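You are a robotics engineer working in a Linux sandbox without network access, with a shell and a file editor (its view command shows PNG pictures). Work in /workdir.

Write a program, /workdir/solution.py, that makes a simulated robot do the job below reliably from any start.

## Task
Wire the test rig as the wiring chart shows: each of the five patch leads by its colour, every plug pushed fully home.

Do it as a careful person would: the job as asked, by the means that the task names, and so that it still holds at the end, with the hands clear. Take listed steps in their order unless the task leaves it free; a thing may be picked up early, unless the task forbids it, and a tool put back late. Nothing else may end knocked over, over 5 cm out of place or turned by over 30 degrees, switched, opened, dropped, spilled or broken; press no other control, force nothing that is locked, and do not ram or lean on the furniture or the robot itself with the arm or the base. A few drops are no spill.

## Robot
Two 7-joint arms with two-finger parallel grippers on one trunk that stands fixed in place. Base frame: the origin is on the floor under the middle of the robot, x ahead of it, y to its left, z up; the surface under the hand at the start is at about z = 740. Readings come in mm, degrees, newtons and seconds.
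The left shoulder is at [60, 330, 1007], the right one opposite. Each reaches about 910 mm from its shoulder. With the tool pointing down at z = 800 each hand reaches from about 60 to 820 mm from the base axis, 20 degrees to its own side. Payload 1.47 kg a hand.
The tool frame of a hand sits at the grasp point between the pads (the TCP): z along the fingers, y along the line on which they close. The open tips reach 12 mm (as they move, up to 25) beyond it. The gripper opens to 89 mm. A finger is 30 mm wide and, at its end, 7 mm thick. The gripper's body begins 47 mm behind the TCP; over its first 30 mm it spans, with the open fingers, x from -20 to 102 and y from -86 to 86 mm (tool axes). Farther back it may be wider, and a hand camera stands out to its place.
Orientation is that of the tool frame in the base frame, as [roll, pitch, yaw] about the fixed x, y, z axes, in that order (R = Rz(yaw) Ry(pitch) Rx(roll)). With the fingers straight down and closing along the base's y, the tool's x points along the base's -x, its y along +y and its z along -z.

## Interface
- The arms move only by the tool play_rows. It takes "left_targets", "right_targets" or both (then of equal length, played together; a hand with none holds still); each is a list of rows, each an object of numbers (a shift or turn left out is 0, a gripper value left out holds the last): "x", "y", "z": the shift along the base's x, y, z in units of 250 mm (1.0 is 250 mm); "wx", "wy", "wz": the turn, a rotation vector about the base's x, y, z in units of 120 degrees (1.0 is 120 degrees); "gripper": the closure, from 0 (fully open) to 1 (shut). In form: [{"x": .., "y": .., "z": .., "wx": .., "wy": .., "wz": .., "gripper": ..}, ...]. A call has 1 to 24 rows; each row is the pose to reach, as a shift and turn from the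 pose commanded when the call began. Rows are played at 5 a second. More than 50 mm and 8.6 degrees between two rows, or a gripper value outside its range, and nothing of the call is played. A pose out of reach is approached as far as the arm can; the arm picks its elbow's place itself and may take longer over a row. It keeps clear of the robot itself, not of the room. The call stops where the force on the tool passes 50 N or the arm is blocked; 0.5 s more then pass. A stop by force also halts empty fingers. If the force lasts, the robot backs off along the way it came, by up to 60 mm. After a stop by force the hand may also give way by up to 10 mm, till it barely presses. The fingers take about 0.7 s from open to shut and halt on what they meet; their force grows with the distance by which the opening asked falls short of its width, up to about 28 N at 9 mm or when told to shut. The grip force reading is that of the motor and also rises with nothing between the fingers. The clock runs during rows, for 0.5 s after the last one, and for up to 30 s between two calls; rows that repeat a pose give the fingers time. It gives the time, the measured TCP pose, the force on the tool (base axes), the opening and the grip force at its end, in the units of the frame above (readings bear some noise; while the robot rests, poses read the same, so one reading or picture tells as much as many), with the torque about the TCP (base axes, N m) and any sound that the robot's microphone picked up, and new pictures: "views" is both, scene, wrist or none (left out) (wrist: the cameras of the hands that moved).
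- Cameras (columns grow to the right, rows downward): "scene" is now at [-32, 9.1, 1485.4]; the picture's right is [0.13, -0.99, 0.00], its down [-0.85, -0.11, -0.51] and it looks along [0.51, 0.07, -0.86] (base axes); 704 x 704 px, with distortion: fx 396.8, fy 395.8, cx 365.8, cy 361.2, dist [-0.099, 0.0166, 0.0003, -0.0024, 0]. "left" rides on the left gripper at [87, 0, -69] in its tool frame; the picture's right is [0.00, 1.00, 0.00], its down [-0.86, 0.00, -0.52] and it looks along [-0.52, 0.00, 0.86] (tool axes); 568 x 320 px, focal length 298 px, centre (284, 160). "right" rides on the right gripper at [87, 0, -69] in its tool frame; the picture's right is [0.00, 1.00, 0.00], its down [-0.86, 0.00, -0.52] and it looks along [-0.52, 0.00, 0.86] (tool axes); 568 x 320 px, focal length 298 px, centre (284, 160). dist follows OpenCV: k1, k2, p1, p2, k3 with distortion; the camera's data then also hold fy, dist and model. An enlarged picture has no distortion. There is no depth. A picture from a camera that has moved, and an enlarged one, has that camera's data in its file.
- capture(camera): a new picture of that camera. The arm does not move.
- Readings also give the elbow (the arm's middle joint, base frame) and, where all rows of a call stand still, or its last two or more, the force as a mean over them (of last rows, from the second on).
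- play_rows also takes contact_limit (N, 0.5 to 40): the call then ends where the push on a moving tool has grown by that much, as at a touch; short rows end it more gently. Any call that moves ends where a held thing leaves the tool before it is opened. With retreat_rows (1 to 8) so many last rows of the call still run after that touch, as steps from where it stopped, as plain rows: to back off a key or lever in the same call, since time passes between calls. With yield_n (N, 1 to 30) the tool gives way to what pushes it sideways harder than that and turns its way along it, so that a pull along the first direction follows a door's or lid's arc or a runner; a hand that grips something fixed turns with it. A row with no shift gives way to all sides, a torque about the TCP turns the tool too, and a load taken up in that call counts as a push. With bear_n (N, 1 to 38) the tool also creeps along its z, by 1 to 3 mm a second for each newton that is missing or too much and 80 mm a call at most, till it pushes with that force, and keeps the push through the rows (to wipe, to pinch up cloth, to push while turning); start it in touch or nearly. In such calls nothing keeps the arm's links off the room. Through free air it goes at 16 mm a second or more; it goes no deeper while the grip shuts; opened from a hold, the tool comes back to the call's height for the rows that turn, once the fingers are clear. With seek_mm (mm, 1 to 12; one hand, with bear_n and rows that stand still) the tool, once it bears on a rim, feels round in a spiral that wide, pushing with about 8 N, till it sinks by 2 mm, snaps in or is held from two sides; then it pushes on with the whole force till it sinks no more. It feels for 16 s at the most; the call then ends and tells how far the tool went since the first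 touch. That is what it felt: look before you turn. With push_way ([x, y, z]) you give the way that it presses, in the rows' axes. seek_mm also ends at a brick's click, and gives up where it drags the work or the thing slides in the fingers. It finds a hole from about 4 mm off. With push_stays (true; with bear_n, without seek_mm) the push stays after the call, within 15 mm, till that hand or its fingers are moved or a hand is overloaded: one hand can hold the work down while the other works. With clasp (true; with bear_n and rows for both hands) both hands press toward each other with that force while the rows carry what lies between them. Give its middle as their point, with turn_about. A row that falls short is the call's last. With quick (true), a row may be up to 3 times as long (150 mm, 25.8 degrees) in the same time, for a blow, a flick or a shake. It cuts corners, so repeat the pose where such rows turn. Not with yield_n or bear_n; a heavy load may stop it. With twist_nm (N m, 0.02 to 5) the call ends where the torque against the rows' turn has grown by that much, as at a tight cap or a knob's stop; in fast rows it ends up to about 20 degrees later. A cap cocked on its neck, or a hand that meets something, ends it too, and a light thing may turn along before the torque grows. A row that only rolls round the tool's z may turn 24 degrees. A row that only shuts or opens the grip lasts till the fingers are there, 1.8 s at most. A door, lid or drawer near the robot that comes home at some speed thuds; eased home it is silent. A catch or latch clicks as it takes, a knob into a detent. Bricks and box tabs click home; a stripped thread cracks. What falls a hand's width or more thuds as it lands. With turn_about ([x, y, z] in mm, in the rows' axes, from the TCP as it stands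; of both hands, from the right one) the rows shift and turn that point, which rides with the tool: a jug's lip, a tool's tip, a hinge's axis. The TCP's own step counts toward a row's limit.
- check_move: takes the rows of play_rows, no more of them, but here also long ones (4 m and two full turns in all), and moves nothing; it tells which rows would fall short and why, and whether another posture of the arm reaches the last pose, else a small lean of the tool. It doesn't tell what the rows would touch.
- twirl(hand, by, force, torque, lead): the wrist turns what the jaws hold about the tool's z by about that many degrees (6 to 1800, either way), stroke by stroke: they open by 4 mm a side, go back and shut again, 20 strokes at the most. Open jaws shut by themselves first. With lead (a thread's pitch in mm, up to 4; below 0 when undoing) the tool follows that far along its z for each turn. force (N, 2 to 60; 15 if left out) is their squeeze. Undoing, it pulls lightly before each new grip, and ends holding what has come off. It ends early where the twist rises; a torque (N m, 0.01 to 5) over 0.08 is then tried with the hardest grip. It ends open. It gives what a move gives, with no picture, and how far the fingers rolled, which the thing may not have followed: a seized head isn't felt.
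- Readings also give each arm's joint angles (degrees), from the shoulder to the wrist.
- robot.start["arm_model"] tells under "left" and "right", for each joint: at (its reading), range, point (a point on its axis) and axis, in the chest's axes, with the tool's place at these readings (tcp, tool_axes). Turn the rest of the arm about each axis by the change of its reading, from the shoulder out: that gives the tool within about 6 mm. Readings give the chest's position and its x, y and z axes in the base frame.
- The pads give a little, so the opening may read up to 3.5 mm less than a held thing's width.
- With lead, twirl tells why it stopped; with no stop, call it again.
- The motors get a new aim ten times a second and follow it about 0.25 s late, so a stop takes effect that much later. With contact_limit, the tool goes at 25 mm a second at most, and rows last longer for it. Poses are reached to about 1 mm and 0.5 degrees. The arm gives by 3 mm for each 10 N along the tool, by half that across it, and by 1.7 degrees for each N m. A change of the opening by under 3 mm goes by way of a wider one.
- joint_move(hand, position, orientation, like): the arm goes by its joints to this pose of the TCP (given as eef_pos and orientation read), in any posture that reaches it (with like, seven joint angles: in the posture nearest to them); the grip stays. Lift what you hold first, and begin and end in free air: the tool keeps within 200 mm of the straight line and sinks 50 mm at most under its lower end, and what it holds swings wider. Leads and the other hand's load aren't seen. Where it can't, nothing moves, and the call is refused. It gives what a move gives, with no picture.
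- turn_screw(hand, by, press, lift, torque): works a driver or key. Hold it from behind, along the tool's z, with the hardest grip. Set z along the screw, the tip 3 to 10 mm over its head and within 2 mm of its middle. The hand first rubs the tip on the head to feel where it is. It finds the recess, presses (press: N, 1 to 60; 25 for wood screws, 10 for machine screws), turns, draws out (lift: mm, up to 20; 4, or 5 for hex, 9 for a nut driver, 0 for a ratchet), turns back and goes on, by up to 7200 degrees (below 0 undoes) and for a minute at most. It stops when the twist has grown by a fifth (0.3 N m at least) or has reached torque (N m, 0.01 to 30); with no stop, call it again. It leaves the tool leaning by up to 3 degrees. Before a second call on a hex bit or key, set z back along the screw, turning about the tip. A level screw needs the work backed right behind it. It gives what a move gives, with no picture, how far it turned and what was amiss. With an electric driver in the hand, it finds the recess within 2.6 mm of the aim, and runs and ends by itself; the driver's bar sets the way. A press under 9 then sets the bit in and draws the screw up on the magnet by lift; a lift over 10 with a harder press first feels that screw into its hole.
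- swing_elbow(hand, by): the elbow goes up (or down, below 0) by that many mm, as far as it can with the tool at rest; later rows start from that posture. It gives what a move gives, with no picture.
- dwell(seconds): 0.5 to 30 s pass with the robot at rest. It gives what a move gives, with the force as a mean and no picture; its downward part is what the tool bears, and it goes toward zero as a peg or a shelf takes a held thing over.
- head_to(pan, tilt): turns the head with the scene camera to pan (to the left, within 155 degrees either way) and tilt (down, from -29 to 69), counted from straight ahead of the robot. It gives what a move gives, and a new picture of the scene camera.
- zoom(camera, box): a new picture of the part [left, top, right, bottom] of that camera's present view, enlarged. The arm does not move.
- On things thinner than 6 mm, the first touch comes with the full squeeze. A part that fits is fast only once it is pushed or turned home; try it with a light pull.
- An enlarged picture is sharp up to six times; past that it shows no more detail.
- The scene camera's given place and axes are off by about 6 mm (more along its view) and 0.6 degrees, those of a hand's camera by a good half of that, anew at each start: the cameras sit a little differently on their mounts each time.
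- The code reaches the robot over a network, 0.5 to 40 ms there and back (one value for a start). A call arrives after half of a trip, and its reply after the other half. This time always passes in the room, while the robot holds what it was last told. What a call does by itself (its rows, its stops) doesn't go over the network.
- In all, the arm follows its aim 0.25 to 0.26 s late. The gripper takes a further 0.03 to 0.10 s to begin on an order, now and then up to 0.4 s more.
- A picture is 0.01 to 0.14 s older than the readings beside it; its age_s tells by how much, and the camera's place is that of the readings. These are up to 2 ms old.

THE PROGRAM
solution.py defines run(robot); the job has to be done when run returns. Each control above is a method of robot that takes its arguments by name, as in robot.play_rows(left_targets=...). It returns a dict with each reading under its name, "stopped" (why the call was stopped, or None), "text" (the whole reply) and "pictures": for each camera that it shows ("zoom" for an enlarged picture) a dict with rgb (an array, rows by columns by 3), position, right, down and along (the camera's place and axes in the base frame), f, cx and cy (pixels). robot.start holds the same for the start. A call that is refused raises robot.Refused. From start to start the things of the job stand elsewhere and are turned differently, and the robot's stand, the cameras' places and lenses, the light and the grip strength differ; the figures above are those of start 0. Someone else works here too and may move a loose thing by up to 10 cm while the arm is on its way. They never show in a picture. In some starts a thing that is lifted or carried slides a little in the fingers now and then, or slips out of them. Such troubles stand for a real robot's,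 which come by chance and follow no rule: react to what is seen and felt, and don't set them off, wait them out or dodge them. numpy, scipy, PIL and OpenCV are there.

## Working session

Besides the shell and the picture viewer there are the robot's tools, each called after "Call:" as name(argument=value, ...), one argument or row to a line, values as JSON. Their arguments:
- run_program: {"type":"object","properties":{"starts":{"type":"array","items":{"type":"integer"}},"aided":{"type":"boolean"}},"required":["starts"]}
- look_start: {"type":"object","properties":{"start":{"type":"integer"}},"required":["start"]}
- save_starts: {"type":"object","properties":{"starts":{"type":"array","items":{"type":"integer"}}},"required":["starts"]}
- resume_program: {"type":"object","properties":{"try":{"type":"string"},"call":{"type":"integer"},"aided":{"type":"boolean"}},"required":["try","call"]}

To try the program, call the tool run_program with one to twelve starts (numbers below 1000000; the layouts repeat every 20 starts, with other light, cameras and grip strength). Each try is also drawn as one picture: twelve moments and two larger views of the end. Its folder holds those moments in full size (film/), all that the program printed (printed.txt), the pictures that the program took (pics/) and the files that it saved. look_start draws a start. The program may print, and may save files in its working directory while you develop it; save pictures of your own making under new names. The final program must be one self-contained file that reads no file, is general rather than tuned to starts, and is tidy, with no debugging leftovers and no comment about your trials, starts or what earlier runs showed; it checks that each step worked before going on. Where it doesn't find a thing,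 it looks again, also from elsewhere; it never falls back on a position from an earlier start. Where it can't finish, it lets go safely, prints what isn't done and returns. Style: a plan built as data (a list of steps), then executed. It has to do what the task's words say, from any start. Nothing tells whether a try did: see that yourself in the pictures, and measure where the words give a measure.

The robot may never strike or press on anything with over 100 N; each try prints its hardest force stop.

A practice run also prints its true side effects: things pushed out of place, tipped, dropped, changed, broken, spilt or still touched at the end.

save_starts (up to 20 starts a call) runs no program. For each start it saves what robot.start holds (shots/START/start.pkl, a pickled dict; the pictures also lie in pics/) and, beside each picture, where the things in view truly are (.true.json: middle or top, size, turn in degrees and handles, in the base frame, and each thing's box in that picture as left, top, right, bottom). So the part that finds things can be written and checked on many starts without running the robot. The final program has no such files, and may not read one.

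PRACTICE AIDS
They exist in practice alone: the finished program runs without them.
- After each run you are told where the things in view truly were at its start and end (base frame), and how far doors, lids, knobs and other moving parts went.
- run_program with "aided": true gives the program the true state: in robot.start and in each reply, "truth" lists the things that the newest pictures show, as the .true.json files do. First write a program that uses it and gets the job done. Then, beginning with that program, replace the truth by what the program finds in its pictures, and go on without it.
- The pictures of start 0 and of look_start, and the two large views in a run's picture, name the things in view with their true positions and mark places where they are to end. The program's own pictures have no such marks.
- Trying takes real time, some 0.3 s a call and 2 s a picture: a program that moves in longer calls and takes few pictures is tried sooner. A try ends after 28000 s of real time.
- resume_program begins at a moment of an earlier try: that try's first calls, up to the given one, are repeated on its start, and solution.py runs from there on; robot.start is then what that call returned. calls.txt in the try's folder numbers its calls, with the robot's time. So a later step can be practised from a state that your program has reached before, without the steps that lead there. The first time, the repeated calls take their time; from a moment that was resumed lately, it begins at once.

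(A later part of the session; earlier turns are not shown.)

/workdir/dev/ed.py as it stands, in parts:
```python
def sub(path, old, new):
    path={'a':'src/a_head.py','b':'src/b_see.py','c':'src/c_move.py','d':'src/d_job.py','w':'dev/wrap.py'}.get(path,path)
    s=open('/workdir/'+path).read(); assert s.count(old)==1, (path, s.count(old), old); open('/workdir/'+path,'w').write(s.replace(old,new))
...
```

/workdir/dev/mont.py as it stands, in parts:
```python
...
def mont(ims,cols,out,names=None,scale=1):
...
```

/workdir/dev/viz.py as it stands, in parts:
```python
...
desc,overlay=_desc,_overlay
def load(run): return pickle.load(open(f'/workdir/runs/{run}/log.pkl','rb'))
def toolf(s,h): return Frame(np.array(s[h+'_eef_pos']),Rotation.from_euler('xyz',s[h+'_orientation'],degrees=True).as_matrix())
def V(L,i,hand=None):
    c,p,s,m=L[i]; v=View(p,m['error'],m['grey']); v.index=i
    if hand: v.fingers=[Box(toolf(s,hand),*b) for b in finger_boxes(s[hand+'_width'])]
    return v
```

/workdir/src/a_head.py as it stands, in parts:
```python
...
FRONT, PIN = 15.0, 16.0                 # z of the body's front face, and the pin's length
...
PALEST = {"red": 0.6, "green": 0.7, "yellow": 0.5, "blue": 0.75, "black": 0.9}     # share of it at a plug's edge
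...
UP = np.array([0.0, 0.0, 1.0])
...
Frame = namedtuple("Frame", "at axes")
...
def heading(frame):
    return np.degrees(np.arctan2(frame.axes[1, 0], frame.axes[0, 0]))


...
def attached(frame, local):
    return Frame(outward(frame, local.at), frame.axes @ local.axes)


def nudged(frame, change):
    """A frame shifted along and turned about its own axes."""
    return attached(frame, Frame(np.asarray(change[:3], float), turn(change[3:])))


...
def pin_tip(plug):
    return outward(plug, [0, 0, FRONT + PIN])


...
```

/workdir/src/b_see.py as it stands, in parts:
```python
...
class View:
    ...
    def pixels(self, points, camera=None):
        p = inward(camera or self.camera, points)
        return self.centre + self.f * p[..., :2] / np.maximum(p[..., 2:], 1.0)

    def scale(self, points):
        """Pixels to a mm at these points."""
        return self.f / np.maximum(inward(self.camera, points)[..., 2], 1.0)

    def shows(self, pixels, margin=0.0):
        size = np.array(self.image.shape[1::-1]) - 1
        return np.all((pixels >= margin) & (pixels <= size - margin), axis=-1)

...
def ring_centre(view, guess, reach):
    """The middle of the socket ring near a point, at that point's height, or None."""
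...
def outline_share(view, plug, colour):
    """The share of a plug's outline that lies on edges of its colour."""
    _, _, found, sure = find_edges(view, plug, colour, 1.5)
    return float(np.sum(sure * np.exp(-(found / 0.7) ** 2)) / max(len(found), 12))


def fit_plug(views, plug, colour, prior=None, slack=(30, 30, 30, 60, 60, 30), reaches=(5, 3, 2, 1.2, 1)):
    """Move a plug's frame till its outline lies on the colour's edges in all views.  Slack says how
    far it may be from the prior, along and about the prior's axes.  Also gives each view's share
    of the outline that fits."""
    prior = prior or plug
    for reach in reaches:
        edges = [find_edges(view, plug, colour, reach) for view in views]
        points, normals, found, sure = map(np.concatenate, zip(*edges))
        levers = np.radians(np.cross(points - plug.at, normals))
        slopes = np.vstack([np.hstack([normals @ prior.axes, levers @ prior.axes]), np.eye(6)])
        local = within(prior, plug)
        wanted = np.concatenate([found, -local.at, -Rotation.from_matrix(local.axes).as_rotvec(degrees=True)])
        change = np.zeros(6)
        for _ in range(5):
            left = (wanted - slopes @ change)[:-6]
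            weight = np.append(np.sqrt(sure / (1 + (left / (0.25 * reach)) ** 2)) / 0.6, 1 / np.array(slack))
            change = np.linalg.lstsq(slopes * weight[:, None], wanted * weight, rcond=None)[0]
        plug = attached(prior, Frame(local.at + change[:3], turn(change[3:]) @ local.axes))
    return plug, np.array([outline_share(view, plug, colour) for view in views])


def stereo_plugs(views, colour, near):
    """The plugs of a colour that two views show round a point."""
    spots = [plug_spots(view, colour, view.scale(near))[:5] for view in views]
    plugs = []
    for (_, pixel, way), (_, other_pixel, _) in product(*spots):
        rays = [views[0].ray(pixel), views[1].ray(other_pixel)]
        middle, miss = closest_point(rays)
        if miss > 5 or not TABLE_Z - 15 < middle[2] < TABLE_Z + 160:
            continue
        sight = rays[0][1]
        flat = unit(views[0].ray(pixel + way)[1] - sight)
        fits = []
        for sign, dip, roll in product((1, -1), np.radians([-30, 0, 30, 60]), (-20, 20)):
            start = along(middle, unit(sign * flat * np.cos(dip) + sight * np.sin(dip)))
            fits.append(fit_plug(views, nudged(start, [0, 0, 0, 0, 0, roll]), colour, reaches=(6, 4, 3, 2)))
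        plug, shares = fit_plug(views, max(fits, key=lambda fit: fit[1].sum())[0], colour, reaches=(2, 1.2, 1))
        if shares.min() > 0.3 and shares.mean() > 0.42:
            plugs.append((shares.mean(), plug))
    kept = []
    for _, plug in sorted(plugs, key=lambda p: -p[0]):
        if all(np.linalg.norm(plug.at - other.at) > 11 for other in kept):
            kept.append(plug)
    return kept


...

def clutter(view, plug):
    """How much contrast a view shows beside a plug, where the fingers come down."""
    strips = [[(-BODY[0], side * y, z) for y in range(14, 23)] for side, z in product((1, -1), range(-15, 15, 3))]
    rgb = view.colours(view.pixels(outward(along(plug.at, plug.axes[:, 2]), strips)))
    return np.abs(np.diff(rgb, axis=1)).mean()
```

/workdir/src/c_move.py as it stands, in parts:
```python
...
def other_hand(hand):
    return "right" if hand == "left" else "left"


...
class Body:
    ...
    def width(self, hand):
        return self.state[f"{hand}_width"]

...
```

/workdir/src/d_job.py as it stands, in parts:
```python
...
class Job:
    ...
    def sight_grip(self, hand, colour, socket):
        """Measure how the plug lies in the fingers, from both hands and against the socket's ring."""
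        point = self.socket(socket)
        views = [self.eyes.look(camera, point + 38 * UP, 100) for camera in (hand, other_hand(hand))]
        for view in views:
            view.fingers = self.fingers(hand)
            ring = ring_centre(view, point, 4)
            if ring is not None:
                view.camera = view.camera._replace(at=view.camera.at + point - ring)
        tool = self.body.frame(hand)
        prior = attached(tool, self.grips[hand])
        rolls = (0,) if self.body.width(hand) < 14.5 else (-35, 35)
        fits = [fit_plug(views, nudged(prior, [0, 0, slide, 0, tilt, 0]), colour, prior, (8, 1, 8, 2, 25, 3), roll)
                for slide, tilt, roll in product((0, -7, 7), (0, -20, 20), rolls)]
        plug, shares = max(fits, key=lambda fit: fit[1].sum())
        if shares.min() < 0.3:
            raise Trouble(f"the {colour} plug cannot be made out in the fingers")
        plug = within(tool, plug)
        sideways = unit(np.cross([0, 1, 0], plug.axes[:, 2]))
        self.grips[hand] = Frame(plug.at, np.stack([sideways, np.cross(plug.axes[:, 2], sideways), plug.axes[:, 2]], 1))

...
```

```bash
cd /workdir; cat dev/wrap.py dev/build.sh dev/ed.py dev/viz.py dev/resume.py dev/t7.py dev/t6.py dev/e3.py dev/mont.py; ls runs
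```

```text
# ================================================================ development logging
import pickle as _pickle, time as _time, traceback as _tb
_D = dict(job=None, log=[], n=0, truth=[], ims=[], cpu=0)
def _desc(p):
    e = p.axes[:, 2]; q = along(p.at, e)
    return (f"c{outward(p,[0,0,3]).round(1).tolist()} psi {np.degrees(np.arctan2(-e[1],-e[0])):.0f} tilt {90-np.degrees(np.arcsin(-e[2])):.1f} "
            f"roll {(heading(within(q,p))+45)%90-45:.0f}")
def _true(colour, at=None):
    T = [t for t in _D['truth'] if t['name'] == colour + ' banana plug']
    if at is not None and T: T = [min(T, key=lambda t: np.linalg.norm(np.array(t['centre']) - at))]
    return [(t['centre'], t.get('yaw'), t.get('tilt')) for t in T]
def _overlay(view, plug, colour, text='', size=260, mm=36):
    c = view.pixels(outward(plug, [0, 0, 3])); k = size / 2 / (mm * view.scale(plug.at))
    M = np.array([[k, 0, size / 2 - k * c[0]], [0, k, size / 2 - k * c[1]]])
    im = cv2.warpAffine(np.clip(view.image * 150, 0, 255).astype(np.uint8), M, (size, size), flags=cv2.INTER_CUBIC)
    P, n, f, w = find_edges(view, plug, colour, 1.5)
    for a, ww, ff in zip(view.pixels(P), w, f):
        q = M @ np.append(a, 1); cv2.circle(im, (int(q[0] * 16), int(q[1] * 16)), 14, (0, 255, 255) if ww > .5 and abs(ff) < .6 else (255, 0, 255), -1, cv2.LINE_AA, 4)
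    q = M @ np.append(view.pixels(pin_tip(plug)), 1); cv2.circle(im, (int(q[0] * 16), int(q[1] * 16)), 30, (255, 255, 0), 1, cv2.LINE_AA, 4)
    cv2.putText(im, text, (3, 13), 0, .42, (255, 255, 255), 1, cv2.LINE_AA)
    return im
_call0 = Body.call
def _call(self, control, **kw):
    r = _D['reply'] = _call0(self, control, **kw); _D['n'] += 1
    if r.get('truth'): 
        names = {t['name'] for t in r['truth']}
        _D['truth'] = r['truth'] + [t for t in _D['truth'] if t['name'] not in names]
    if control in ('play_rows', 'joint_move'):
        h = kw.get('hand') or ('left' if 'left_targets' in kw else 'right')
        extra = [l for l in r['text'].split('\n') if not l.startswith(('left_', 'right_', 'chest', 'head', 'clock', 'left j', 'right j', 'stops so'))]
        if VERBOSE or extra:
            print(f"    {r['clock']:.1f} {h[0]} n{len(kw.get(h+'_targets',[]))}", self.pose(h).round(1).tolist(), 'F', r.get(h+'_mean force', r[h+'_contact_force']), 'w', self.width(h), r[h + '_finger_force'],
                  'q', np.round(r[h + '_joint angles']).astype(int).tolist(), 'el', round(r[h + '_elbow'][2]), ' | '.join(extra).replace('the force on the tool changed by as much as was asked','touch').split('; the commanded')[0][:170])
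    return r
Body.call = _call
_reach0 = Body.can_reach
def _reach(self, hand, poses):
    ok = _reach0(self, hand, poses)
    if not ok: print('   cannot reach', hand, poses[-1].round(0).tolist())
    return ok
Body.can_reach = _reach
_look0 = Eyes.look
def _look(self, camera, point, span):
    v = _look0(self, camera, point, span); s = self.body.state
    v.index = len(_D['log'])
    _D['log'].append((camera, _D['reply']['pictures']['zoom'], {k: x for k, x in s.items() if k != 'pictures'},
                      dict(error=self.errors[camera], grey=self.greys[camera], point=point, step=_D.get('step'), grips={k: tuple(g) for k, g in _D['job'].grips.items()}, rig=_D['job'].rig and tuple(_D['job'].rig), truth=_D['truth'], seated=dict(_D['job'].seated))))
    return v
Eyes.look = _look
_stereo0 = stereo_plugs
def stereo_plugs(views, colour, near):
    R = _stereo0(views, colour, near)
    print(f'  stereo #{views[0].index}', colour, near.round(0).tolist(), 'true', _true(colour))
    for p in R:
        sh = [round(outline_share(v, p, colour), 2) for v in views]
        print('     found', _desc(p), sh, 'clutter', round(float(sum(clutter(v, p) for v in views)), 3))
        _D['ims'] += [_overlay(v, p, colour, f'#{v.index} stereo {s}') for v, s in zip(views, sh)]
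    return R
_fit0 = fit_plug
def fit_plug(views, plug, colour, *a, **k):
    r = _fit0(views, plug, colour, *a, **k); _D['fit'] = (views, colour, r); return r
def _wrap(name, after=None):
    f0 = getattr(Job, name)
    def f(self, *a, **k):
        _D['job'] = self
        if name in ('connect', 'calibrate', 'find_rig', 'read_chart', 'inspect', 'recover', 'look_round', 'park', 'mend', 'put_down'):
            if name in ('connect', 'calibrate', 'inspect'): _D['step'] = (name, *a)
            if name in ('connect', 'inspect'): _snapshot(self, (name, *a))
            print(f"{self.body.state.get('clock')} call {_D['n']} == {name} {a} cpu {_time.process_time():.0f}")
        try: r = f0(self, *a, **k)
        finally:
            if after: after(self, *a)
        return r
    setattr(Job, name, f)
def _a_rig(s, *a):
    if s.rig: print('  rig', s.rig.at.round(1), round(heading(s.rig), 2), {k: e.round(2).tolist() for k, e in s.eyes.errors.items()}, [(c, len(n)) for c, _, n, _ in s.sightings], {k: g.round().tolist() for k, g in s.eyes.greys.items()})
def _a_chart(s, *a):
    if s.chart: print('  chart', s.chart.at.round(0), round(heading(s.chart), 1), s.wiring)
def _a_plug(s, hand, plug, colour):
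    views, _, (p, sh) = _D['fit']; _D['colour'] = colour
    print(f'  refit #{views[0].index}', _desc(p), sh.round(2), 'true', _true(colour, p.at))
    _D['ims'] += [_overlay(v, p, colour, f'#{v.index} pre {x:.2f}') for v, x in zip(views, sh)]
def _a_close(s, hand, plug, grip, pose):
    _snapshot(s, ('closed', hand, _D['colour']))
    print('  closed', hand, 'pose', pose.round(0).tolist(), 'nominal', grip.at.round(1), 'held', hand in s.grips and s.grips[hand].at.round(1), 'w', s.body.width(hand), 'true', _true(_D['colour'], plug.at))
_stand0 = standing_plug
def standing_plug(views, colour, socket):
    p = _stand0(views, colour, socket)
    print(f'  standing #{views[0].index}', colour, p and ((p.at - socket - FRONT * UP).round(1).tolist(), [round(outline_share(v, p, colour), 2) for v in views]))
    _D['ims'] += [_overlay(v, p or Frame(socket + FRONT * UP, DOWN), colour, f'#{v.index} stand {bool(p)}') for v in views]
    return p
_settle0 = Body.settle
def _settle(self, hand, local, target, tol):
    n = _D['n']; _settle0(self, hand, local, target, tol); _D['tip'] = (hand, local, target)
    if tol < 1: print('   settled', _D['n'] - n, (outward(self.frame(hand), local) - target).round(1))
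Body.settle = _settle
_move0 = Body.move
def _move(self, hand, *p, **k):
    r = _move0(self, hand, *p, **k)
    if k.get('touch') == 6: print('   probe', r, (outward(self.frame(hand), _D['tip'][1]) - _D['tip'][2] + 4 * UP).round(1))
    return r
Body.move = _move
def _a_grip(s, hand, colour, socket):
    views = _D['fit'][0]; g = s.grips[hand]; p = attached(s.body.frame(hand), g); sh = [outline_share(v, p, colour) for v in views]
    print(f'  grip #{views[0].index}', _desc(p), np.round(sh, 2), 'true', _true(colour, p.at), 'held', g.at.round(1), 'slant', round(np.degrees(np.arctan2(g.axes[2, 2], g.axes[0, 2])), 1),
          'anchors', [(v.camera.at - nudged(v.given, s.eyes.errors[c]).at).round(1).tolist() for v, c in zip(views, (hand, other_hand(hand)))])
    _D['ims'] += [_overlay(v, p, colour, f'#{v.index} grip {x:.2f}') for v, x in zip(views, sh)]
def _a_connect(s, colour, socket): print('  after', socket, s.socket(socket).round(1), _true(colour))
for _n, _a in dict(find_rig=_a_rig, calibrate=_a_rig, read_chart=_a_chart, sight_plug=_a_plug, close_on=_a_close, follow_rig=lambda s: print('  rig now', s.rig.at.round(1), round(heading(s.rig), 2)), park=None, mend=None, put_down=None, sight_grip=_a_grip, connect=_a_connect, recover=None, look_round=None, inspect=None).items():
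    if hasattr(Job, _n): _wrap(_n, _a)
def _snapshot(job, label):
    e = job.eyes
    pics = {k: {**{a: b for a, b in p.items() if a != 'rgb'}, 'shape': p['rgb'].shape} for k, p in e.pictures.items()}
    _D.setdefault('states', []).append(dict(label=label, clock=job.body.state.get('clock'), state=_pickle.dumps(dict(
        pics=pics, mounts={k: tuple(m) for k, m in e.mounts.items()}, errors=e.errors, greys=e.greys, rig=tuple(job.rig), chart=tuple(job.chart), wiring=job.wiring,
        seated=job.seated, entered=job.entered, hints=job.hints, grips={k: tuple(m) for k, m in job.grips.items()}, body={k: v for k, v in job.body.state.items() if k not in ('pictures', 'truth')}))))
def _restore(robot, blob):
    s = _pickle.loads(blob); start = robot.start
    pics = {k: {**p, 'rgb': np.zeros(p['shape'], np.uint8)} for k, p in s['pics'].items()}
    robot.start = {**s['body'], **start, 'pictures': pics}
    job = _D['job'] = Job(robot); e = job.eyes
    e.mounts = {k: Frame(*m) for k, m in s['mounts'].items()}; e.errors, e.greys = s['errors'], s['greys']
    job.rig, job.chart = Frame(*s['rig']), Frame(*s['chart']); job.grips = {k: Frame(*m) for k, m in s['grips'].items()}
    job.wiring, job.seated, job.entered, job.hints = s['wiring'], s['seated'], s['entered'], s['hints']
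    return job
_recover0 = Job.recover
def _recover(self):
    _D['troubles'] = _D.get('troubles', 0) + 1
    if _D['troubles'] > globals().get('MAX_TROUBLES', 5): raise RuntimeError('too many troubles')
    _recover0(self)
Job.recover = _recover
_run0 = run
def run(robot):
    try: (globals().get('experiment') or _run0)(robot)
    except Exception: print(_tb.format_exc())
    _pickle.dump(_D['log'], open('log.pkl', 'wb')); _pickle.dump(_D.get('states'), open('states.pkl', 'wb'))
    ims = _D['ims']
    for k in range(0, len(ims), 28):
        part = ims[k:k + 28] + [0 * ims[0]] * (-len(ims[k:k + 28]) % 7)
        cv2.imwrite(f'fits{k // 28}.png', np.vstack([np.hstack(part[i:i + 7]) for i in range(0, len(part), 7)])[:, :, ::-1])
    print('calls', _D['n'], 'pictures', len(_D['log']), 'cpu', round(_time.process_time()))
#!/bin/bash
# build.sh final | dev [verbose] [experiment file]
cd /workdir
cat src/a_head.py src/b_see.py src/c_move.py src/d_job.py > solution.py
if [ "$1" != final ]; then echo "VERBOSE = ${2:-0}" >> solution.py; cat dev/wrap.py >> solution.py; [ -n "$3" ] && cat "$3" >> solution.py; fi
python3 -c "import solution"
def sub(path, old, new):
    path={'a':'src/a_head.py','b':'src/b_see.py','c':'src/c_move.py','d':'src/d_job.py','w':'dev/wrap.py'}.get(path,path)
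    s=open('/workdir/'+path).read(); assert s.count(old)==1, (path, s.count(old), old); open('/workdir/'+path,'w').write(s.replace(old,new))
def cut(path, start, end, new):
    path={'a':'src/a_head.py','b':'src/b_see.py','c':'src/c_move.py','d':'src/d_job.py','w':'dev/wrap.py'}.get(path,path)
    s=open('/workdir/'+path).read(); a=s.index(start); b=s.index(end,a); open('/workdir/'+path,'w').write(s[:a]+new+s[b:])
import sys,pickle,time; sys.path.insert(0,'/workdir/dev')
from mont import mont
for f in ('src/a_head','src/b_see','src/c_move','src/d_job'): exec(open(f'/workdir/{f}.py').read(),globals())
_w=open('/workdir/dev/wrap.py').read(); exec(_w[:_w.index('_call0 =')],globals())
desc,overlay=_desc,_overlay
def load(run): return pickle.load(open(f'/workdir/runs/{run}/log.pkl','rb'))
def toolf(s,h): return Frame(np.array(s[h+'_eef_pos']),Rotation.from_euler('xyz',s[h+'_orientation'],degrees=True).as_matrix())
def V(L,i,hand=None):
    c,p,s,m=L[i]; v=View(p,m['error'],m['grey']); v.index=i
    if hand: v.fingers=[Box(toolf(s,hand),*b) for b in finger_boxes(s[hand+'_width'])]
    return v
import sys,pickle
run=sys.argv[1]; S=pickle.load(open(f'/workdir/runs/{run}/states.pkl','rb'))
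calls=[l.split() for l in open(f'/workdir/runs/{run}/calls.txt') if l[0].isdigit()]
def call(s): return [c[0] for c in calls if abs(float(c[1])-s['clock'])<.11 and c[3] in ('play_rows','joint_move')]
if len(sys.argv)==2:
    for k,s in enumerate(S): print(k,s['label'],s['clock'],call(s))
else:
    s=S[int(sys.argv[2])]; print(s['label'],'resume at call',call(s))
    open('/workdir/dev/eR.py','w').write(f"BLOB = {s['state']!r}\n"+open(sys.argv[3]).read())
import viz
from viz import *
L=load('009_start0')
ims=[]
for i in (23,25,29,33):
    m=L[i][3]; s=L[i][2]; tool=toolf(s,'right'); prior=attached(tool,Frame(*m['grips']['right']))
    vs=[V(L,i,'right'),V(L,i+1,'right')]
    tr=min([t for t in L[i+1][3]['truth'] if t['name']=='yellow banana plug'],key=lambda t:np.linalg.norm(t['centre']-prior.at))
    print(i,'true',tr['centre'],tr['tilt'],tr['yaw'])
    for rnd in (2.5,1.8,1.2):
        viz.ROUNDING=rnd
        p0=nudged(prior,[0,0,0,0,0,45])
        fits=[fit_plug(vs,nudged(p0,[0,0,sl,0,t,0]),'yellow',p0,(8,1,8,25,25,5)) for sl,t in product((0,-7,7),(0,-10,10))]
        p,sh=max(fits,key=lambda f:f[1].sum())
        print('  ',rnd,desc(p),sh.round(2),'tip',pin_tip(p).round(1))
        if i in (23,33): ims+=[overlay(v,p,'yellow',str(rnd),size=310) for v in vs]
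mont(ims,6,'v/a.png')
from viz import *
L=load('008_start0')
for a,b,near in ((14,15,[355,445,752]),(21,22,[330,122,760])):
    vs=[V(L,a),V(L,b)]
    for col in ('red','black','green'):
        t=time.time(); R=stereo_plugs(vs,col,np.array(near,float))
        for p in R: print(col,desc(p),[round(outline_share(v,p,col),2) for v in vs],[round(float(clutter(v,p)),3) for v in vs])
        print(round(time.time()-t,1))
def watch(job, colour, label):
    r = job.body.call('zoom', camera='scene', box=[150, 150, 550, 550])
    P = [(t['centre'], t.get('tilt')) for t in r['truth'] if t['name'] == colour + ' banana plug']
    T = job.body.frame('left').at
    print(label, job.body.state['clock'], [(inward(job.rig, c).round().tolist(), t) for c, t in P if np.linalg.norm(c - T) > 50], 'hand', inward(job.rig, T).round().tolist())
def experiment(robot):
    job = _restore(robot, BLOB); b = job.body
    colour, socket, hand = 'red', 'SUPPLY +', 'left'
    start = b.pose(hand)
    over = np.array([*outward(job.rig, [-215, 82, 320]), 0, 0, 0])
    top = np.array([start[0] - 30, start[1] - 20 * SIDE[hand], over[2], 0, 0, 0])
    b.move(hand, shifted(start, 100 * UP), top, over, step=20)
    watch(job, colour, 'top')
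    for k in range(10):
        b.call('dwell', seconds=0.5 if k % 2 else 0.7); watch(job, colour, 'top')
import sys,pickle,cv2,numpy as np
def mont(ims,cols,out,names=None,scale=1):
    ims=[cv2.resize(i,None,fx=scale,fy=scale,interpolation=cv2.INTER_AREA if scale<1 else cv2.INTER_CUBIC) for i in ims]
    h=max(i.shape[0] for i in ims); w=max(i.shape[1] for i in ims)
    rows=-(-len(ims)//cols); M=np.zeros((rows*h,cols*w,3),np.uint8)
    for k,i in enumerate(ims):
        i=np.ascontiguousarray(i[:,:,::-1]) if i.ndim==3 else cv2.cvtColor(i,cv2.COLOR_GRAY2BGR)
        if names: cv2.putText(i,str(names[k]),(4,16),0,.55,(255,0,255),2)
        M[k//cols*h:k//cols*h+i.shape[0],k%cols*w:k%cols*w+i.shape[1]]=i
    cv2.imwrite(out,M)
if __name__=='__main__':
    L=pickle.load(open(sys.argv[1]+'/log.pkl','rb'))
    if len(sys.argv)==2: print([(i,l[0]) for i,l in enumerate(L)]); sys.exit()
    idx=eval(sys.argv[2])
    mont([L[i][1]['rgb'] for i in idx],int(sys.argv[3]),'/workdir/v/a.png',[f'{i} {L[i][0]}' for i in idx],float(sys.argv[4]) if len(sys.argv)>4 else 1)
002_start0
003_start0
004_start0
005_start0
005_start17
005_start7
006_start0
007_start0
008_start0
009_start0
010_start0
011_start0
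```

```bash
cd /workdir/dev; python3 - <<'E'
from ed import *
sub('b',"""        wanted = np.concatenate([found, -local.at, -Rotation.from_matrix(local.axes).as_rotvec(degrees=True)])
""","""        turned = np.degrees(np.cross(UP, local.axes[:, 2])) + heading(local) * UP
        wanted = np.concatenate([found, -local.at, -turned])
""")
sub('d',"""        fits = [fit_plug(views, nudged(prior, [0, 0, slide, 0, tilt, 0]), colour, prior, (8, 1, 8, 2, 25, 3), roll)
                for slide, tilt, roll in product((0, -7, 7), (0, -20, 20), rolls)]
        plug, shares = max(fits, key=lambda fit: fit[1].sum())
""","""        plug, shares = held_plug(views, colour, prior, self.body.width(hand))
""")
sub('d',"""        rolls = (0,) if self.body.width(hand) < 14.5 else (-35, 35)
""","")
sub('b',"""def clutter(view, plug):""",'''def held_plug(views, colour, prior, width):
    """The plug between the pads, where it may have slid and turned.  A wide grip is on its edges."""
    fits = []
    for slide, tilt, roll in product((0, -7, 7), (0, -20, 20), (0,) if width < 14.5 else (-35, 35)):
        start = nudged(nudged(prior, [0, 0, slide, 0, tilt, 0]), [0, 0, 0, 0, 0, roll])
        fits.append(fit_plug(views, start, colour, prior, (8, 1, 8, 2, 25, 3 + abs(roll))))
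    return max(fits, key=lambda fit: fit[1].sum())


def clutter(view, plug):''')
E
cd /workdir; cat > dev/t10.py <<'E'
import viz,sys
from viz import *
run=sys.argv[1]
L=load(run)
ims=[]
for i in range(len(L)-1):
    c,p,s,m=L[i]
    if c=='scene' or not m['step'] or m['step'][0]!='connect': continue
    if L[i+1][0]!=other_hand(c) or not 6<s[c+'_width']<20: continue
    hand=c; colour=m['step'][1]
    tool=toolf(s,hand); prior=attached(tool,Frame(*m['grips'][hand]))
    vs=[V(L,i,hand),V(L,i+1,hand)]
    point=m['point']-38*UP
    for view in vs:
        ring=ring_centre(view,point,4)
        if ring is not None: view.camera=view.camera._replace(at=view.camera.at+point-ring)
    T=[t for t in L[i+1][3]['truth'] if t['name']==colour+' banana plug']
    tr=min(T,key=lambda t:np.linalg.norm(t['centre']-prior.at)) if T else {}
    t=time.time(); p,sh=held_plug(vs,colour,prior,s[hand+'_width'])
    print(i,colour,'w',s[hand+'_width'],desc(p),sh.round(2),'true',tr.get('centre'),tr.get('tilt'),'tip',pin_tip(p).round(1),round(time.time()-t,1))
    ims+=[overlay(v,p,colour,f'{i}',size=230) for v in vs]
mont(ims,8,'v/a.png')
E
python3 dev/t10.py 009_start0; grep -n "grip #" runs/009_start0/printed.txt | cut -c1-200
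```

```text
18 yellow w 12.9 c[461.8, -123.6, 838.8] psi -10 tilt 3.1 roll -10 [0.82 0.92] true [461.0, -124.0, 839.0] 3 tip [ 460.2 -123.3  810.8] 0.9
23 yellow w 18.5 c[492.4, -3.2, 841.8] psi -27 tilt 2.2 roll 28 [0.98 0.91] true [492.0, -4.0, 842.0] 2 tip [491.4  -2.7 813.9] 1.8
25 yellow w 18.5 c[494.4, -3.9, 841.1] psi -174 tilt 2.6 roll -30 [0.97 0.9 ] true [494.0, -4.0, 841.0] 3 tip [495.6  -3.8 813.2] 1.7
27 yellow w 18.5 c[494.4, -3.4, 841.1] psi 179 tilt 3.6 roll -39 [0.99 0.9 ] true [494.0, -4.0, 841.0] 4 tip [496.1  -3.5 813.2] 1.9
29 yellow w 18.5 c[493.1, -3.4, 841.1] psi -179 tilt 4.3 roll -38 [0.95 0.85] true [493.0, -4.0, 840.0] 4 tip [495.2  -3.4 813.2] 1.8
31 yellow w 18.5 c[494.5, -4.4, 841.7] psi -180 tilt 3.9 roll -37 [0.96 0.91] true [494.0, -5.0, 841.0] 4 tip [496.4  -4.4 813.8] 1.6
33 yellow w 18.5 c[494.0, -3.8, 841.1] psi 175 tilt 4.4 roll -44 [0.92 0.87] true [494.0, -4.0, 840.0] 5 tip [496.1  -4.  813.2] 1.5
96 blue w 13.1 c[440.3, -2.1, 839.4] psi 169 tilt 1.2 roll -11 [0.88 0.82] true [440.0, -2.0, 839.0] 1 tip [440.9  -2.2 811.4] 0.7
106 green w 12.9 c[423.4, 53.8, 841.0] psi 9 tilt 1.9 roll 10 [0.92 0.93] true [423.0, 54.0, 841.0] 2 tip [422.4  53.7 813. ] 0.7
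19:  grip #18 c[461.8, -123.9, 838.6] psi 6 tilt 3.0 roll 6 [0.85 0.84] true [([461.0, -124.0, 839.0], -90.0, 3)] held [-9.9  0.2 27.9] slant 57.3 anchors [[-0.9, -0.1, 0.0], [0.1, -0.1, -0.0]]
29:  grip #23 c[490.9, -3.4, 842.0] psi -6 tilt 5.7 roll -6 [0.48 0.6 ] true [([492.0, -4.0, 842.0], -139.0, 2)] held [-3.7  0.3 27.2] slant 39.7 anchors [[-1.1, -0.1, -0.0], [0.2, -0.5, -0.0]]
33:  grip #25 c[492.5, -4.0, 841.1] psi -4 tilt 2.0 roll -4 [0.43 0.62] true [([494.0, -4.0, 841.0], -139.0, 3)] held [-3.6  0.4 26.8] slant 37.6 anchors [[-1.6, -0.4, 0.0], [0.3, -0.1, 0.0]]
37:  grip #27 c[492.5, -3.5, 841.1] psi 4 tilt 1.2 roll 4 [0.45 0.63] true [([494.0, -4.0, 841.0], -140.0, 4)] held [-3.5  0.6 26.7] slant 36.6 anchors [[-1.9, -0.2, 0.0], [0.3, -0.3, 0.0]]
41:  grip #29 c[491.1, -3.5, 841.0] psi 4 tilt 0.7 roll 4 [0.42 0.69] true [([493.0, -4.0, 840.0], -139.0, 4)] held [-3.4  0.5 26.1] slant 35.8 anchors [[-2.8, -0.2, 0.0], [0.3, -0.3, 0.0]]
45:  grip #31 c[492.6, -4.4, 841.7] psi -8 tilt 0.7 roll -7 [0.44 0.66] true [([494.0, -5.0, 841.0], -140.0, 4)] held [-3.3  0.3 26.4] slant 35.4 anchors [[-1.6, -0.1, 0.0], [0.3, -0.2, 0.0]]
49:  grip #33 c[491.9, -3.8, 841.1] psi 36 tilt 0.6 roll 34 [0.39 0.69] true [([494.0, -4.0, 840.0], -140.0, 5)] held [-3.5  0.3 26. ] slant 35.0 anchors [[-3.0, -0.1, 0.0], [0.3, -0.4, 0.0]]
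66:  grip #41 c[494.4, -2.4, 840.2] psi 8 tilt 5.5 roll 8 [0.87 0.84] true [([494.0, -3.0, 840.0], -91.0, 6)] held [-7.8  0.6 24.5] slant 54.8 anchors [[-0.9, -0.0, 0.0], [0.1, -0.3, -0.0]]
78:  grip #46 c[456.7, 212.3, 859.5] psi -168 tilt 2.1 roll 13 [0.94 0.75] true [([456.0, 212.0, 859.0], -90.0, 2)] held [-8.2  0.3 26.8] slant 62.0 anchors [[0.2, 0.1, 0.0], [0.5, 1.1, 0.0]]
181:  grip #91 c[423.5, -73.9, 841.1] psi 15 tilt 1.8 roll 14 [0.89 0.84] true [([423.0, -74.0, 841.0], -90.0, 2)] held [-7.7  0.2 25.8] slant 58.3 anchors [[-0.6, 0.0, -0.0], [0.4, 0.5, 0.0]]
192:  grip #96 c[440.3, -2.0, 839.4] psi 179 tilt 1.3 roll -1 [0.9  0.78] true [([440.0, -2.0, 839.0], 180.0, 1)] held [-4.   0.5 28.2] slant 53.3 anchors [[-1.0, -0.2, 0.0], [0.3, 0.2, 0.0]]
204:  grip #101 c[421.9, 187.5, 861.9] psi 120 tilt 0.2 roll 15 [0.94 0.82] true [([421.0, 187.0, 862.0], -90.0, 1)] held [-5.1  0.6 27.9] slant 45.0 anchors [[-0.1, 0.6, 0.0], [0.8, 1.2, 0.0]]
216:  grip #106 c[423.4, 53.8, 841.0] psi 9 tilt 1.9 roll 9 [0.91 0.92] true [([423.0, 54.0, 841.0], 0.0, 2)] held [-7.3  0.4 27.6] slant 50.4 anchors [[0.1, 0.0, -0.0], [0.2, 0.6, 0.0]]
```

```bash
cd /workdir; python3 - <<'E'
import sys; sys.path.insert(0,'dev')
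from viz import *
L=load('009_start0')
for i in (41,42,46,47,91,92,101,102):
    c,p,s,m=L[i]; print(i,c,m['step'],s['left_width'],s['right_width'])
E
```

```text
41 right ('look_round',) 88.9 13.1
42 left ('look_round',) 88.9 13.1
46 left ('park', 'right') 13.2 23.8
47 right ('park', 'right') 13.2 23.8
91 right ('look_round',) 24.0 13.1
92 left ('look_round',) 24.0 13.1
101 left ('park', 'right') 12.8 23.8
102 right ('park', 'right') 12.8 23.8
```

View /workdir/v/a.png

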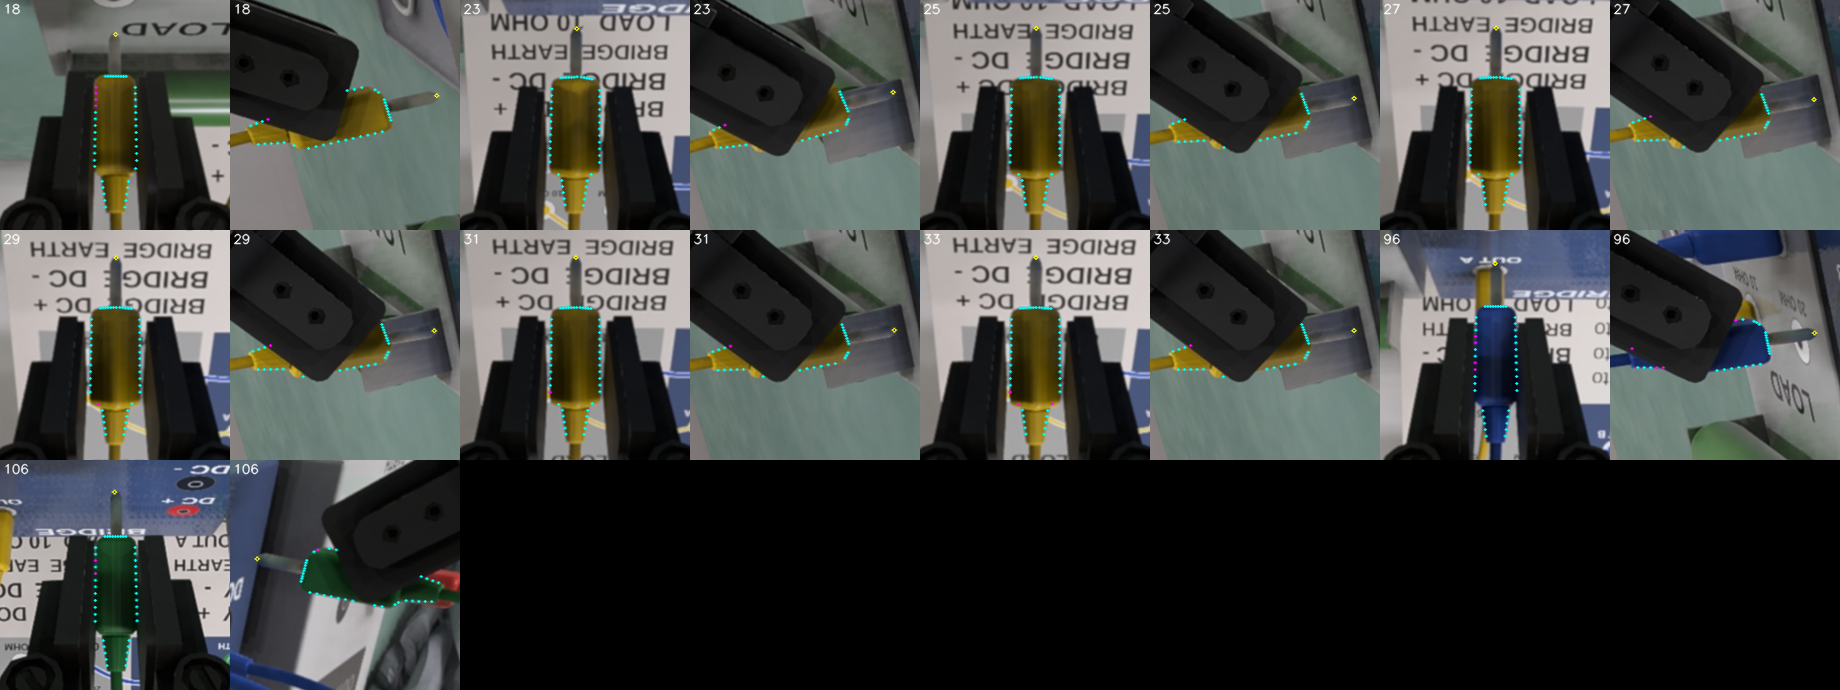

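```bash
cd /workdir; sed -i "s/if c=='scene' or not m\['step'\] or m\['step'\]\[0\]!='connect': continue/if c=='scene' or not m['grips'].get(c): continue/; s/hand=c; colour=m\['step'\]\[1\]/hand=c; g0=attached(toolf(s,c),Frame(*m['grips'][c])); colour=min([t for t in L[i+1][3]['truth'] if 'banana' in t['name']],key=lambda t:np.linalg.norm(t['centre']-g0.at))['name'].split()[0]/" dev/t10.py; python3 dev/t10.py 009_start0 | cut -c1-160
cat > dev/t11.py <<'E'
import viz,sys,re
from viz import *
run=sys.argv[1]
L=load(run); ims=[]
for line in open(f'/workdir/runs/{run}/printed.txt'):
    k=re.match(r'\s+stereo #(\d+) (\w+) (\[.*?\])',line)
    if not k: continue
    i,col,near=int(k[1]),k[2],np.array(eval(k[3]))
    if len(sys.argv)>2 and i not in eval(sys.argv[2]): continue
    vs=[V(L,j,L[j][0]) for j in (i,i+1)]
    t=time.time(); R=stereo_plugs(vs,col,near)
    T=[t for t in L[i+1][3]['truth'] if t['name']==col+' banana plug']
    print(i,col,near,[(t['centre'],t['tilt']) for t in T],round(time.time()-t,1))
    for p in R:
        print('    ',desc(p),[round(outline_share(v,p,col),2) for v in vs])
        ims+=[overlay(v,p,col,f'{i}',size=190) for v in vs]
mont(ims,10,'v/a.png')
E
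python3 dev/t11.py 009_start0
```

```text
18 yellow w 12.9 c[461.8, -123.6, 838.8] psi -10 tilt 3.1 roll -10 [0.82 0.92] true [461.0, -124.0, 839.0] 3 tip [ 460.2 -123.3  810.8] 0.5
23 yellow w 18.5 c[492.4, -3.2, 841.8] psi -27 tilt 2.2 roll 28 [0.98 0.91] true [492.0, -4.0, 842.0] 2 tip [491.4  -2.7 813.9] 1.0
25 yellow w 18.5 c[494.4, -3.9, 841.1] psi -174 tilt 2.6 roll -30 [0.97 0.9 ] true [494.0, -4.0, 841.0] 3 tip [495.6  -3.8 813.2] 1.1
27 yellow w 18.5 c[494.4, -3.4, 841.1] psi 179 tilt 3.6 roll -39 [0.99 0.9 ] true [494.0, -4.0, 841.0] 4 tip [496.1  -3.5 813.2] 1.0
29 yellow w 18.5 c[493.1, -3.4, 841.1] psi -179 tilt 4.3 roll -38 [0.95 0.85] true [493.0, -4.0, 840.0] 4 tip [495.2  -3.4 813.2] 1.1
31 yellow w 18.5 c[494.5, -4.4, 841.7] psi -180 tilt 3.9 roll -37 [0.96 0.91] true [494.0, -5.0, 841.0] 4 tip [496.4  -4.4 813.8] 1.1
33 yellow w 18.5 c[494.0, -3.8, 841.1] psi 175 tilt 4.4 roll -44 [0.92 0.87] true [494.0, -4.0, 840.0] 5 tip [496.1  -4.  813.2] 1.1
41 yellow w 13.1 c[494.3, -2.5, 840.1] psi 10 tilt 5.8 roll 10 [0.85 0.91] true [494.0, -3.0, 840.0] 6 tip [491.6  -2.9 812.3] 0.8
46 red w 13.2 c[456.7, 212.3, 859.5] psi -163 tilt 2.0 roll 18 [0.95 0.87] true [456.0, 212.0, 859.0] 2 tip [457.7 212.6 831.5] 0.7
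91 blue w 13.1 c[423.5, -73.9, 841.1] psi 14 tilt 1.8 roll 13 [0.9  0.85] true [423.0, -74.0, 841.0] 2 tip [422.7 -74.1 813.1] 0.7
96 blue w 13.1 c[440.3, -2.1, 839.4] psi 169 tilt 1.2 roll -11 [0.88 0.82] true [440.0, -2.0, 839.0] 1 tip [440.9  -2.2 811.4] 0.7
101 green w 12.8 c[421.9, 187.5, 861.9] psi 73 tilt 0.2 roll -28 [0.94 0.87] true [421.0, 187.0, 862.0] 1 tip [421.8 187.4 833.9] 0.7
106 green w 12.9 c[423.4, 53.8, 841.0] psi 9 tilt 1.9 roll 10 [0.92 0.93] true [423.0, 54.0, 841.0] 2 tip [422.4  53.7 813. ] 0.7
15 yellow [ 324. -213.  752.] [([321.0, -213.0, 751.0], 90), ([319.0, -253.0, 751.0], 90)] 2.8
     c[322.1, -213.3, 751.9] psi -4 tilt 88.0 roll 15 [0.85, 0.88]
     c[318.9, -252.9, 754.1] psi -4 tilt 95.3 roll 0 [0.86, 0.87]
20 yellow [330. -34. 760.] [([367.0, -32.0, 753.0], 69), ([460.0, -124.0, 807.0], 0)] 1.0
     c[366.9, -31.9, 752.9] psi -4 tilt 64.9 roll 34 [0.68, 0.79]
38 yellow [324.  -8. 752.] [([322.0, -8.0, 756.0], 58), ([460.0, -124.0, 807.0], 0)] 1.1
     c[320.9, -7.1, 757.3] psi -7 tilt 56.0 roll 34 [0.92, 0.9]
43 red [354. 445. 752.] [([352.0, 485.0, 751.0], 90), ([354.0, 445.0, 751.0], 90)] 2.9
     c[352.2, 485.4, 751.6] psi 4 tilt 91.5 roll 1 [0.87, 0.89]
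     c[354.1, 445.8, 752.1] psi 3 tilt 92.3 roll -2 [0.88, 0.86]
48 red [330. 122. 760.] [([386.0, 254.0, 749.0], 79), ([459.0, 212.0, 827.0], 1)] 0.1
53 red [389. 255. 752.] [([386.0, 254.0, 749.0], 79), ([459.0, 212.0, 827.0], 1)] 2.5
     c[386.9, 254.6, 749.5] psi 1 tilt 85.3 roll 3 [0.88, 0.91]
     c[457.7, 213.1, 824.3] psi -24 tilt 10.1 roll -23 [0.81, 0.73]
58 red [389. 255. 752.] [([386.0, 254.0, 749.0], 79), ([459.0, 212.0, 827.0], 1)] 3.5
     c[386.9, 254.5, 748.7] psi 1 tilt 83.1 roll -1 [0.91, 0.9]
     c[502.0, 82.9, 788.4] psi 152 tilt 64.5 roll -42 [0.83, 0.79]
     c[457.7, 213.0, 824.4] psi -25 tilt 11.6 roll -26 [0.85, 0.7]
64 red [389. 255. 752.] [([386.0, 254.0, 749.0], 79), ([459.0, 212.0, 827.0], 1)] 3.1
     c[387.0, 254.5, 748.4] psi 1 tilt 82.5 roll -0 [0.92, 0.88]
     c[458.1, 213.0, 824.2] psi -25 tilt 10.4 roll -27 [0.81, 0.77]
     c[490.8, 91.8, 800.8] psi 106 tilt 40.2 roll -13 [0.82, 0.65]
88 blue [ 318. -288.  752.] [([316.0, -289.0, 751.0], 90), ([314.0, -329.0, 751.0], 90)] 3.6
     c[315.4, -328.7, 750.0] psi -4 tilt 90.0 roll 1 [0.84, 0.9]
     c[317.9, -288.8, 751.4] psi -3 tilt 95.1 roll -2 [0.81, 0.87]
93 blue [330.  18. 760.] [([344.0, 22.0, 758.0], 53), ([422.0, -72.0, 807.0], 1)] 2.5
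     c[343.8, 21.5, 759.6] psi -20 tilt 53.7 roll -35 [0.95, 0.96]
     c[421.8, -71.5, 808.6] psi 30 tilt 2.0 roll 33 [0.89, 0.94]
98 green [366. 294. 752.] [([360.0, 333.0, 751.0], 90), ([362.0, 293.0, 751.0], 90)] 3.3
     c[360.3, 333.5, 751.3] psi 3 tilt 90.8 roll -1 [0.89, 0.86]
     c[362.1, 293.7, 751.6] psi 3 tilt 91.5 roll -1 [0.89, 0.8]
103 green [330.  98. 760.] [([422.0, 188.0, 827.0], 0), ([272.0, 122.0, 748.0], 81)] 2.0
     c[271.9, 122.6, 747.5] psi -3 tilt 80.2 roll -0 [0.92, 0.85]
     c[423.3, 189.1, 822.5] psi 29 tilt 26.4 roll -41 [0.73, 0.92]
115 red [389. 255. 752.] [([387.0, 253.0, 749.0], 80), ([458.0, 212.0, 827.0], 0)] 3.0
     c[387.9, 253.8, 746.8] psi -1 tilt 84.2 roll 1 [0.89, 0.84]
     c[458.4, 213.0, 823.6] psi -26 tilt 12.4 roll -25 [0.8, 0.74]
     c[506.5, 82.7, 784.8] psi 164 tilt 65.4 roll 39 [0.48, 0.88]
121 red [389. 253. 752.] [([387.0, 253.0, 749.0], 80), ([458.0, 212.0, 827.0], 0)] 3.9
     c[387.2, 253.8, 748.8] psi -2 tilt 82.0 roll -4 [0.86, 0.91]
     c[497.7, 88.2, 796.0] psi 0 tilt 100.7 roll -28 [0.79, 0.83]
     c[457.4, 213.1, 824.8] psi -25 tilt 10.5 roll -25 [0.8, 0.76]
127 red [389. 253. 752.] [([387.0, 253.0, 749.0], 80), ([458.0, 212.0, 827.0], 0)] 3.5
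     c[386.9, 253.6, 750.1] psi -2 tilt 83.7 roll -2 [0.88, 0.87]
     c[456.7, 213.0, 825.6] psi -23 tilt 9.0 roll -24 [0.78, 0.8]
     c[496.3, 89.1, 796.8] psi 4 tilt 104.7 roll -27 [0.75, 0.82]
156 red [389. 253. 752.] [([387.0, 253.0, 749.0], 80), ([458.0, 212.0, 827.0], 0)] 3.7
     c[386.9, 253.8, 750.7] psi -2 tilt 84.0 roll -3 [0.85, 0.87]
     c[456.9, 213.2, 825.6] psi -21 tilt 7.8 roll -22 [0.79, 0.77]
     c[496.5, 89.9, 797.5] psi 7 tilt 100.4 roll -29 [0.69, 0.78]
162 red [389. 253. 752.] [([387.0, 253.0, 749.0], 80), ([458.0, 212.0, 827.0], 0)] 3.4
     c[386.8, 253.6, 750.6] psi -2 tilt 86.8 roll 5 [0.91, 0.84]
     c[456.7, 213.3, 825.9] psi -23 tilt 9.0 roll -24 [0.81, 0.8]
     c[497.3, 88.8, 796.6] psi 1 tilt 101.9 roll -25 [0.73, 0.78]
168 red [389. 253. 752.] [([387.0, 253.0, 749.0], 80), ([458.0, 212.0, 827.0], 0)] 3.4
     c[387.1, 253.3, 749.6] psi -1 tilt 84.4 roll 2 [0.9, 0.85]
     c[497.2, 88.5, 796.9] psi 2 tilt 100.5 roll -30 [0.78, 0.85]
     c[457.3, 212.8, 825.2] psi -25 tilt 7.9 roll -26 [0.75, 0.75]
```

```bash
cd /workdir; python3 dev/t11.py 009_start0 "[15,20,38,58,64,103,168]" >/dev/null
```

```text
(no output)
```

View /workdir/v/a.png

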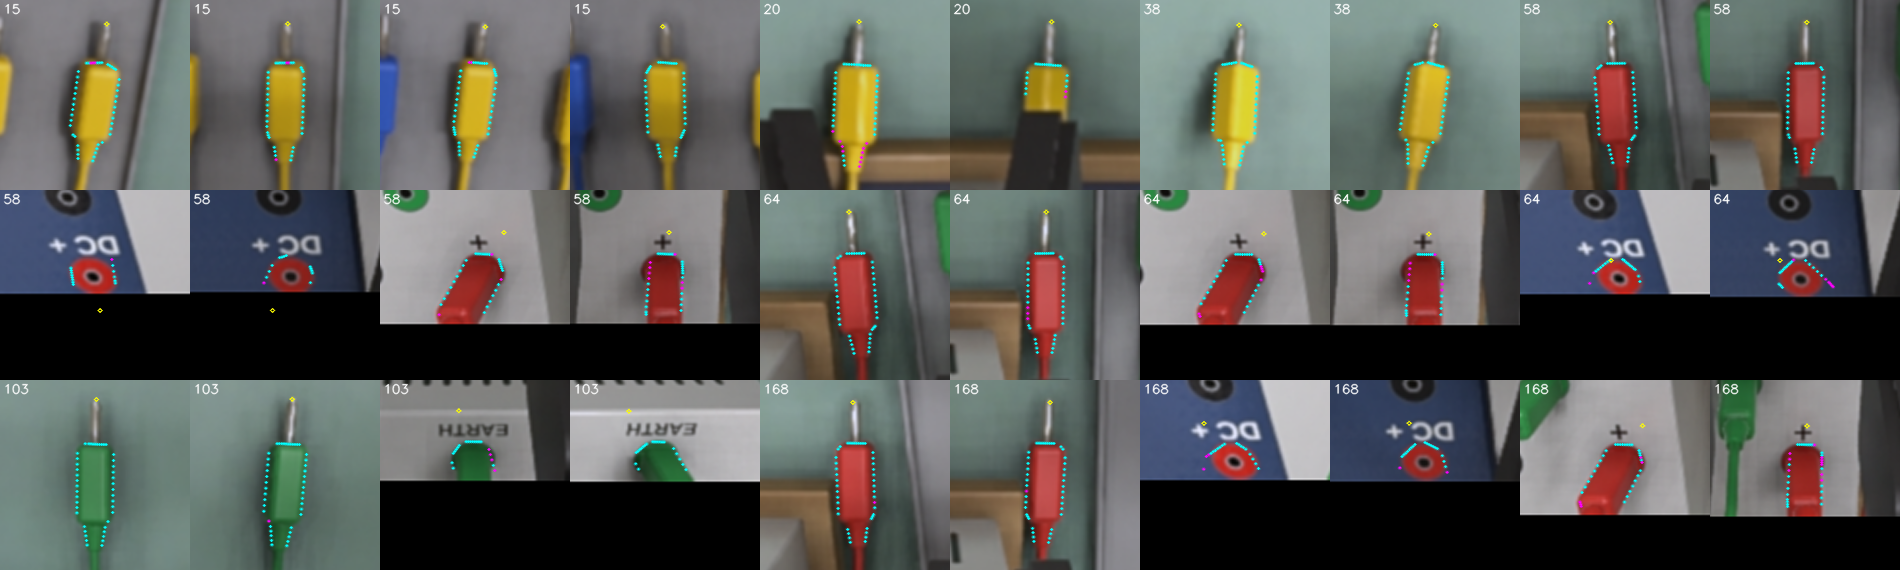

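```bash
cd /workdir/dev; python3 - <<'E'
from ed import *
sub('b',"""        if shares.min() > 0.3 and shares.mean() > 0.42:
""","""        whole = all(view.shows(view.pixels(plug.at), FRONT * view.scale(plug.at)) for view in views)
        if whole and shares.min() > 0.3 and shares.mean() > 0.5:
""")
E
cd ..; grep -A3 "stereo #15 \|stereo #88 \|stereo #20 " runs/009_start0/printed.txt | cut -c1-170; cat > dev/t12.py <<'E'
import viz
from viz import *
L=load('009_start0')
vs=[V(L,j,L[j][0]) for j in (15,16)]
ims=[]
for pal in (1,.75,.5):
    viz.PALEST['yellow']=pal
    R=stereo_plugs(vs,'yellow',np.array([324,-213,752.]))
    for p in R:
        print(pal,desc(p)); ims+=[overlay(v,p,'yellow',f'{pal}',size=420,mm=26) for v in vs]
mont(ims,4,'v/a.png')
E
python3 dev/t12.py
```

```text
  stereo #15 yellow [324.0, -213.0, 752.0] true [([321.0, -213.0, 751.0], -94.0, 90), ([319.0, -253.0, 751.0], -94.0, 90)]
     found c[319.4, -253.1, 754.1] psi -4 tilt 96.6 roll -3 [0.73, 0.78] clutter 0.011
     found c[321.7, -213.1, 755.2] psi -4 tilt 99.4 roll -13 [0.72, 0.76] clutter 0.093
  refit #17 c[319.9, -252.4, 753.8] psi -5 tilt 96.3 roll -5 [0.77] true [([319.0, -253.0, 751.0], -94.0, 90)]
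--
  stereo #20 yellow [330.0, -34.0, 760.0] true [([367.0, -32.0, 753.0], -116.0, 69), ([460.0, -124.0, 807.0], -90.0, 0)]
     found c[367.4, -31.8, 752.6] psi -3 tilt 66.7 roll 42 [0.8, 0.47] clutter 0.018
  refit #22 c[367.1, -31.4, 753.4] psi -3 tilt 67.4 roll 41 [0.89] true [([367.0, -32.0, 753.0], -116.0, 69)]
  closed right pose [377.0, -32.0, 782.0, -3.0, 0.0, 22.0] nominal [-3.9  0.  27.9] held [-3.6  0.  27.9] w 18.5 true [([367.0, -32.0, 753.0], -116.0, 69)]
--
  stereo #88 blue [318.0, -288.0, 752.0] true [([316.0, -289.0, 751.0], -94.0, 90), ([314.0, -329.0, 751.0], -94.0, 90)]
     found c[315.0, -328.6, 751.1] psi -4 tilt 92.5 roll -1 [0.82, 0.85] clutter 0.013
     found c[317.9, -288.6, 752.1] psi -3 tilt 94.7 roll -6 [0.71, 0.83] clutter 0.018
  refit #90 c[314.0, -328.6, 752.1] psi -5 tilt 93.2 roll -5 [0.9] true [([314.0, -329.0, 751.0], -94.0, 90)]
1 c[319.5, -253.0, 753.8] psi -4 tilt 96.3 roll 2
1 c[321.6, -212.8, 755.4] psi -5 tilt 99.0 roll 13
0.75 c[322.5, -213.2, 752.6] psi -4 tilt 92.3 roll -1
0.75 c[319.4, -253.1, 753.7] psi -4 tilt 94.4 roll 1
0.5 c[322.1, -213.3, 751.9] psi -4 tilt 88.0 roll 15
0.5 c[318.9, -252.9, 754.1] psi -4 tilt 95.3 roll 0
```

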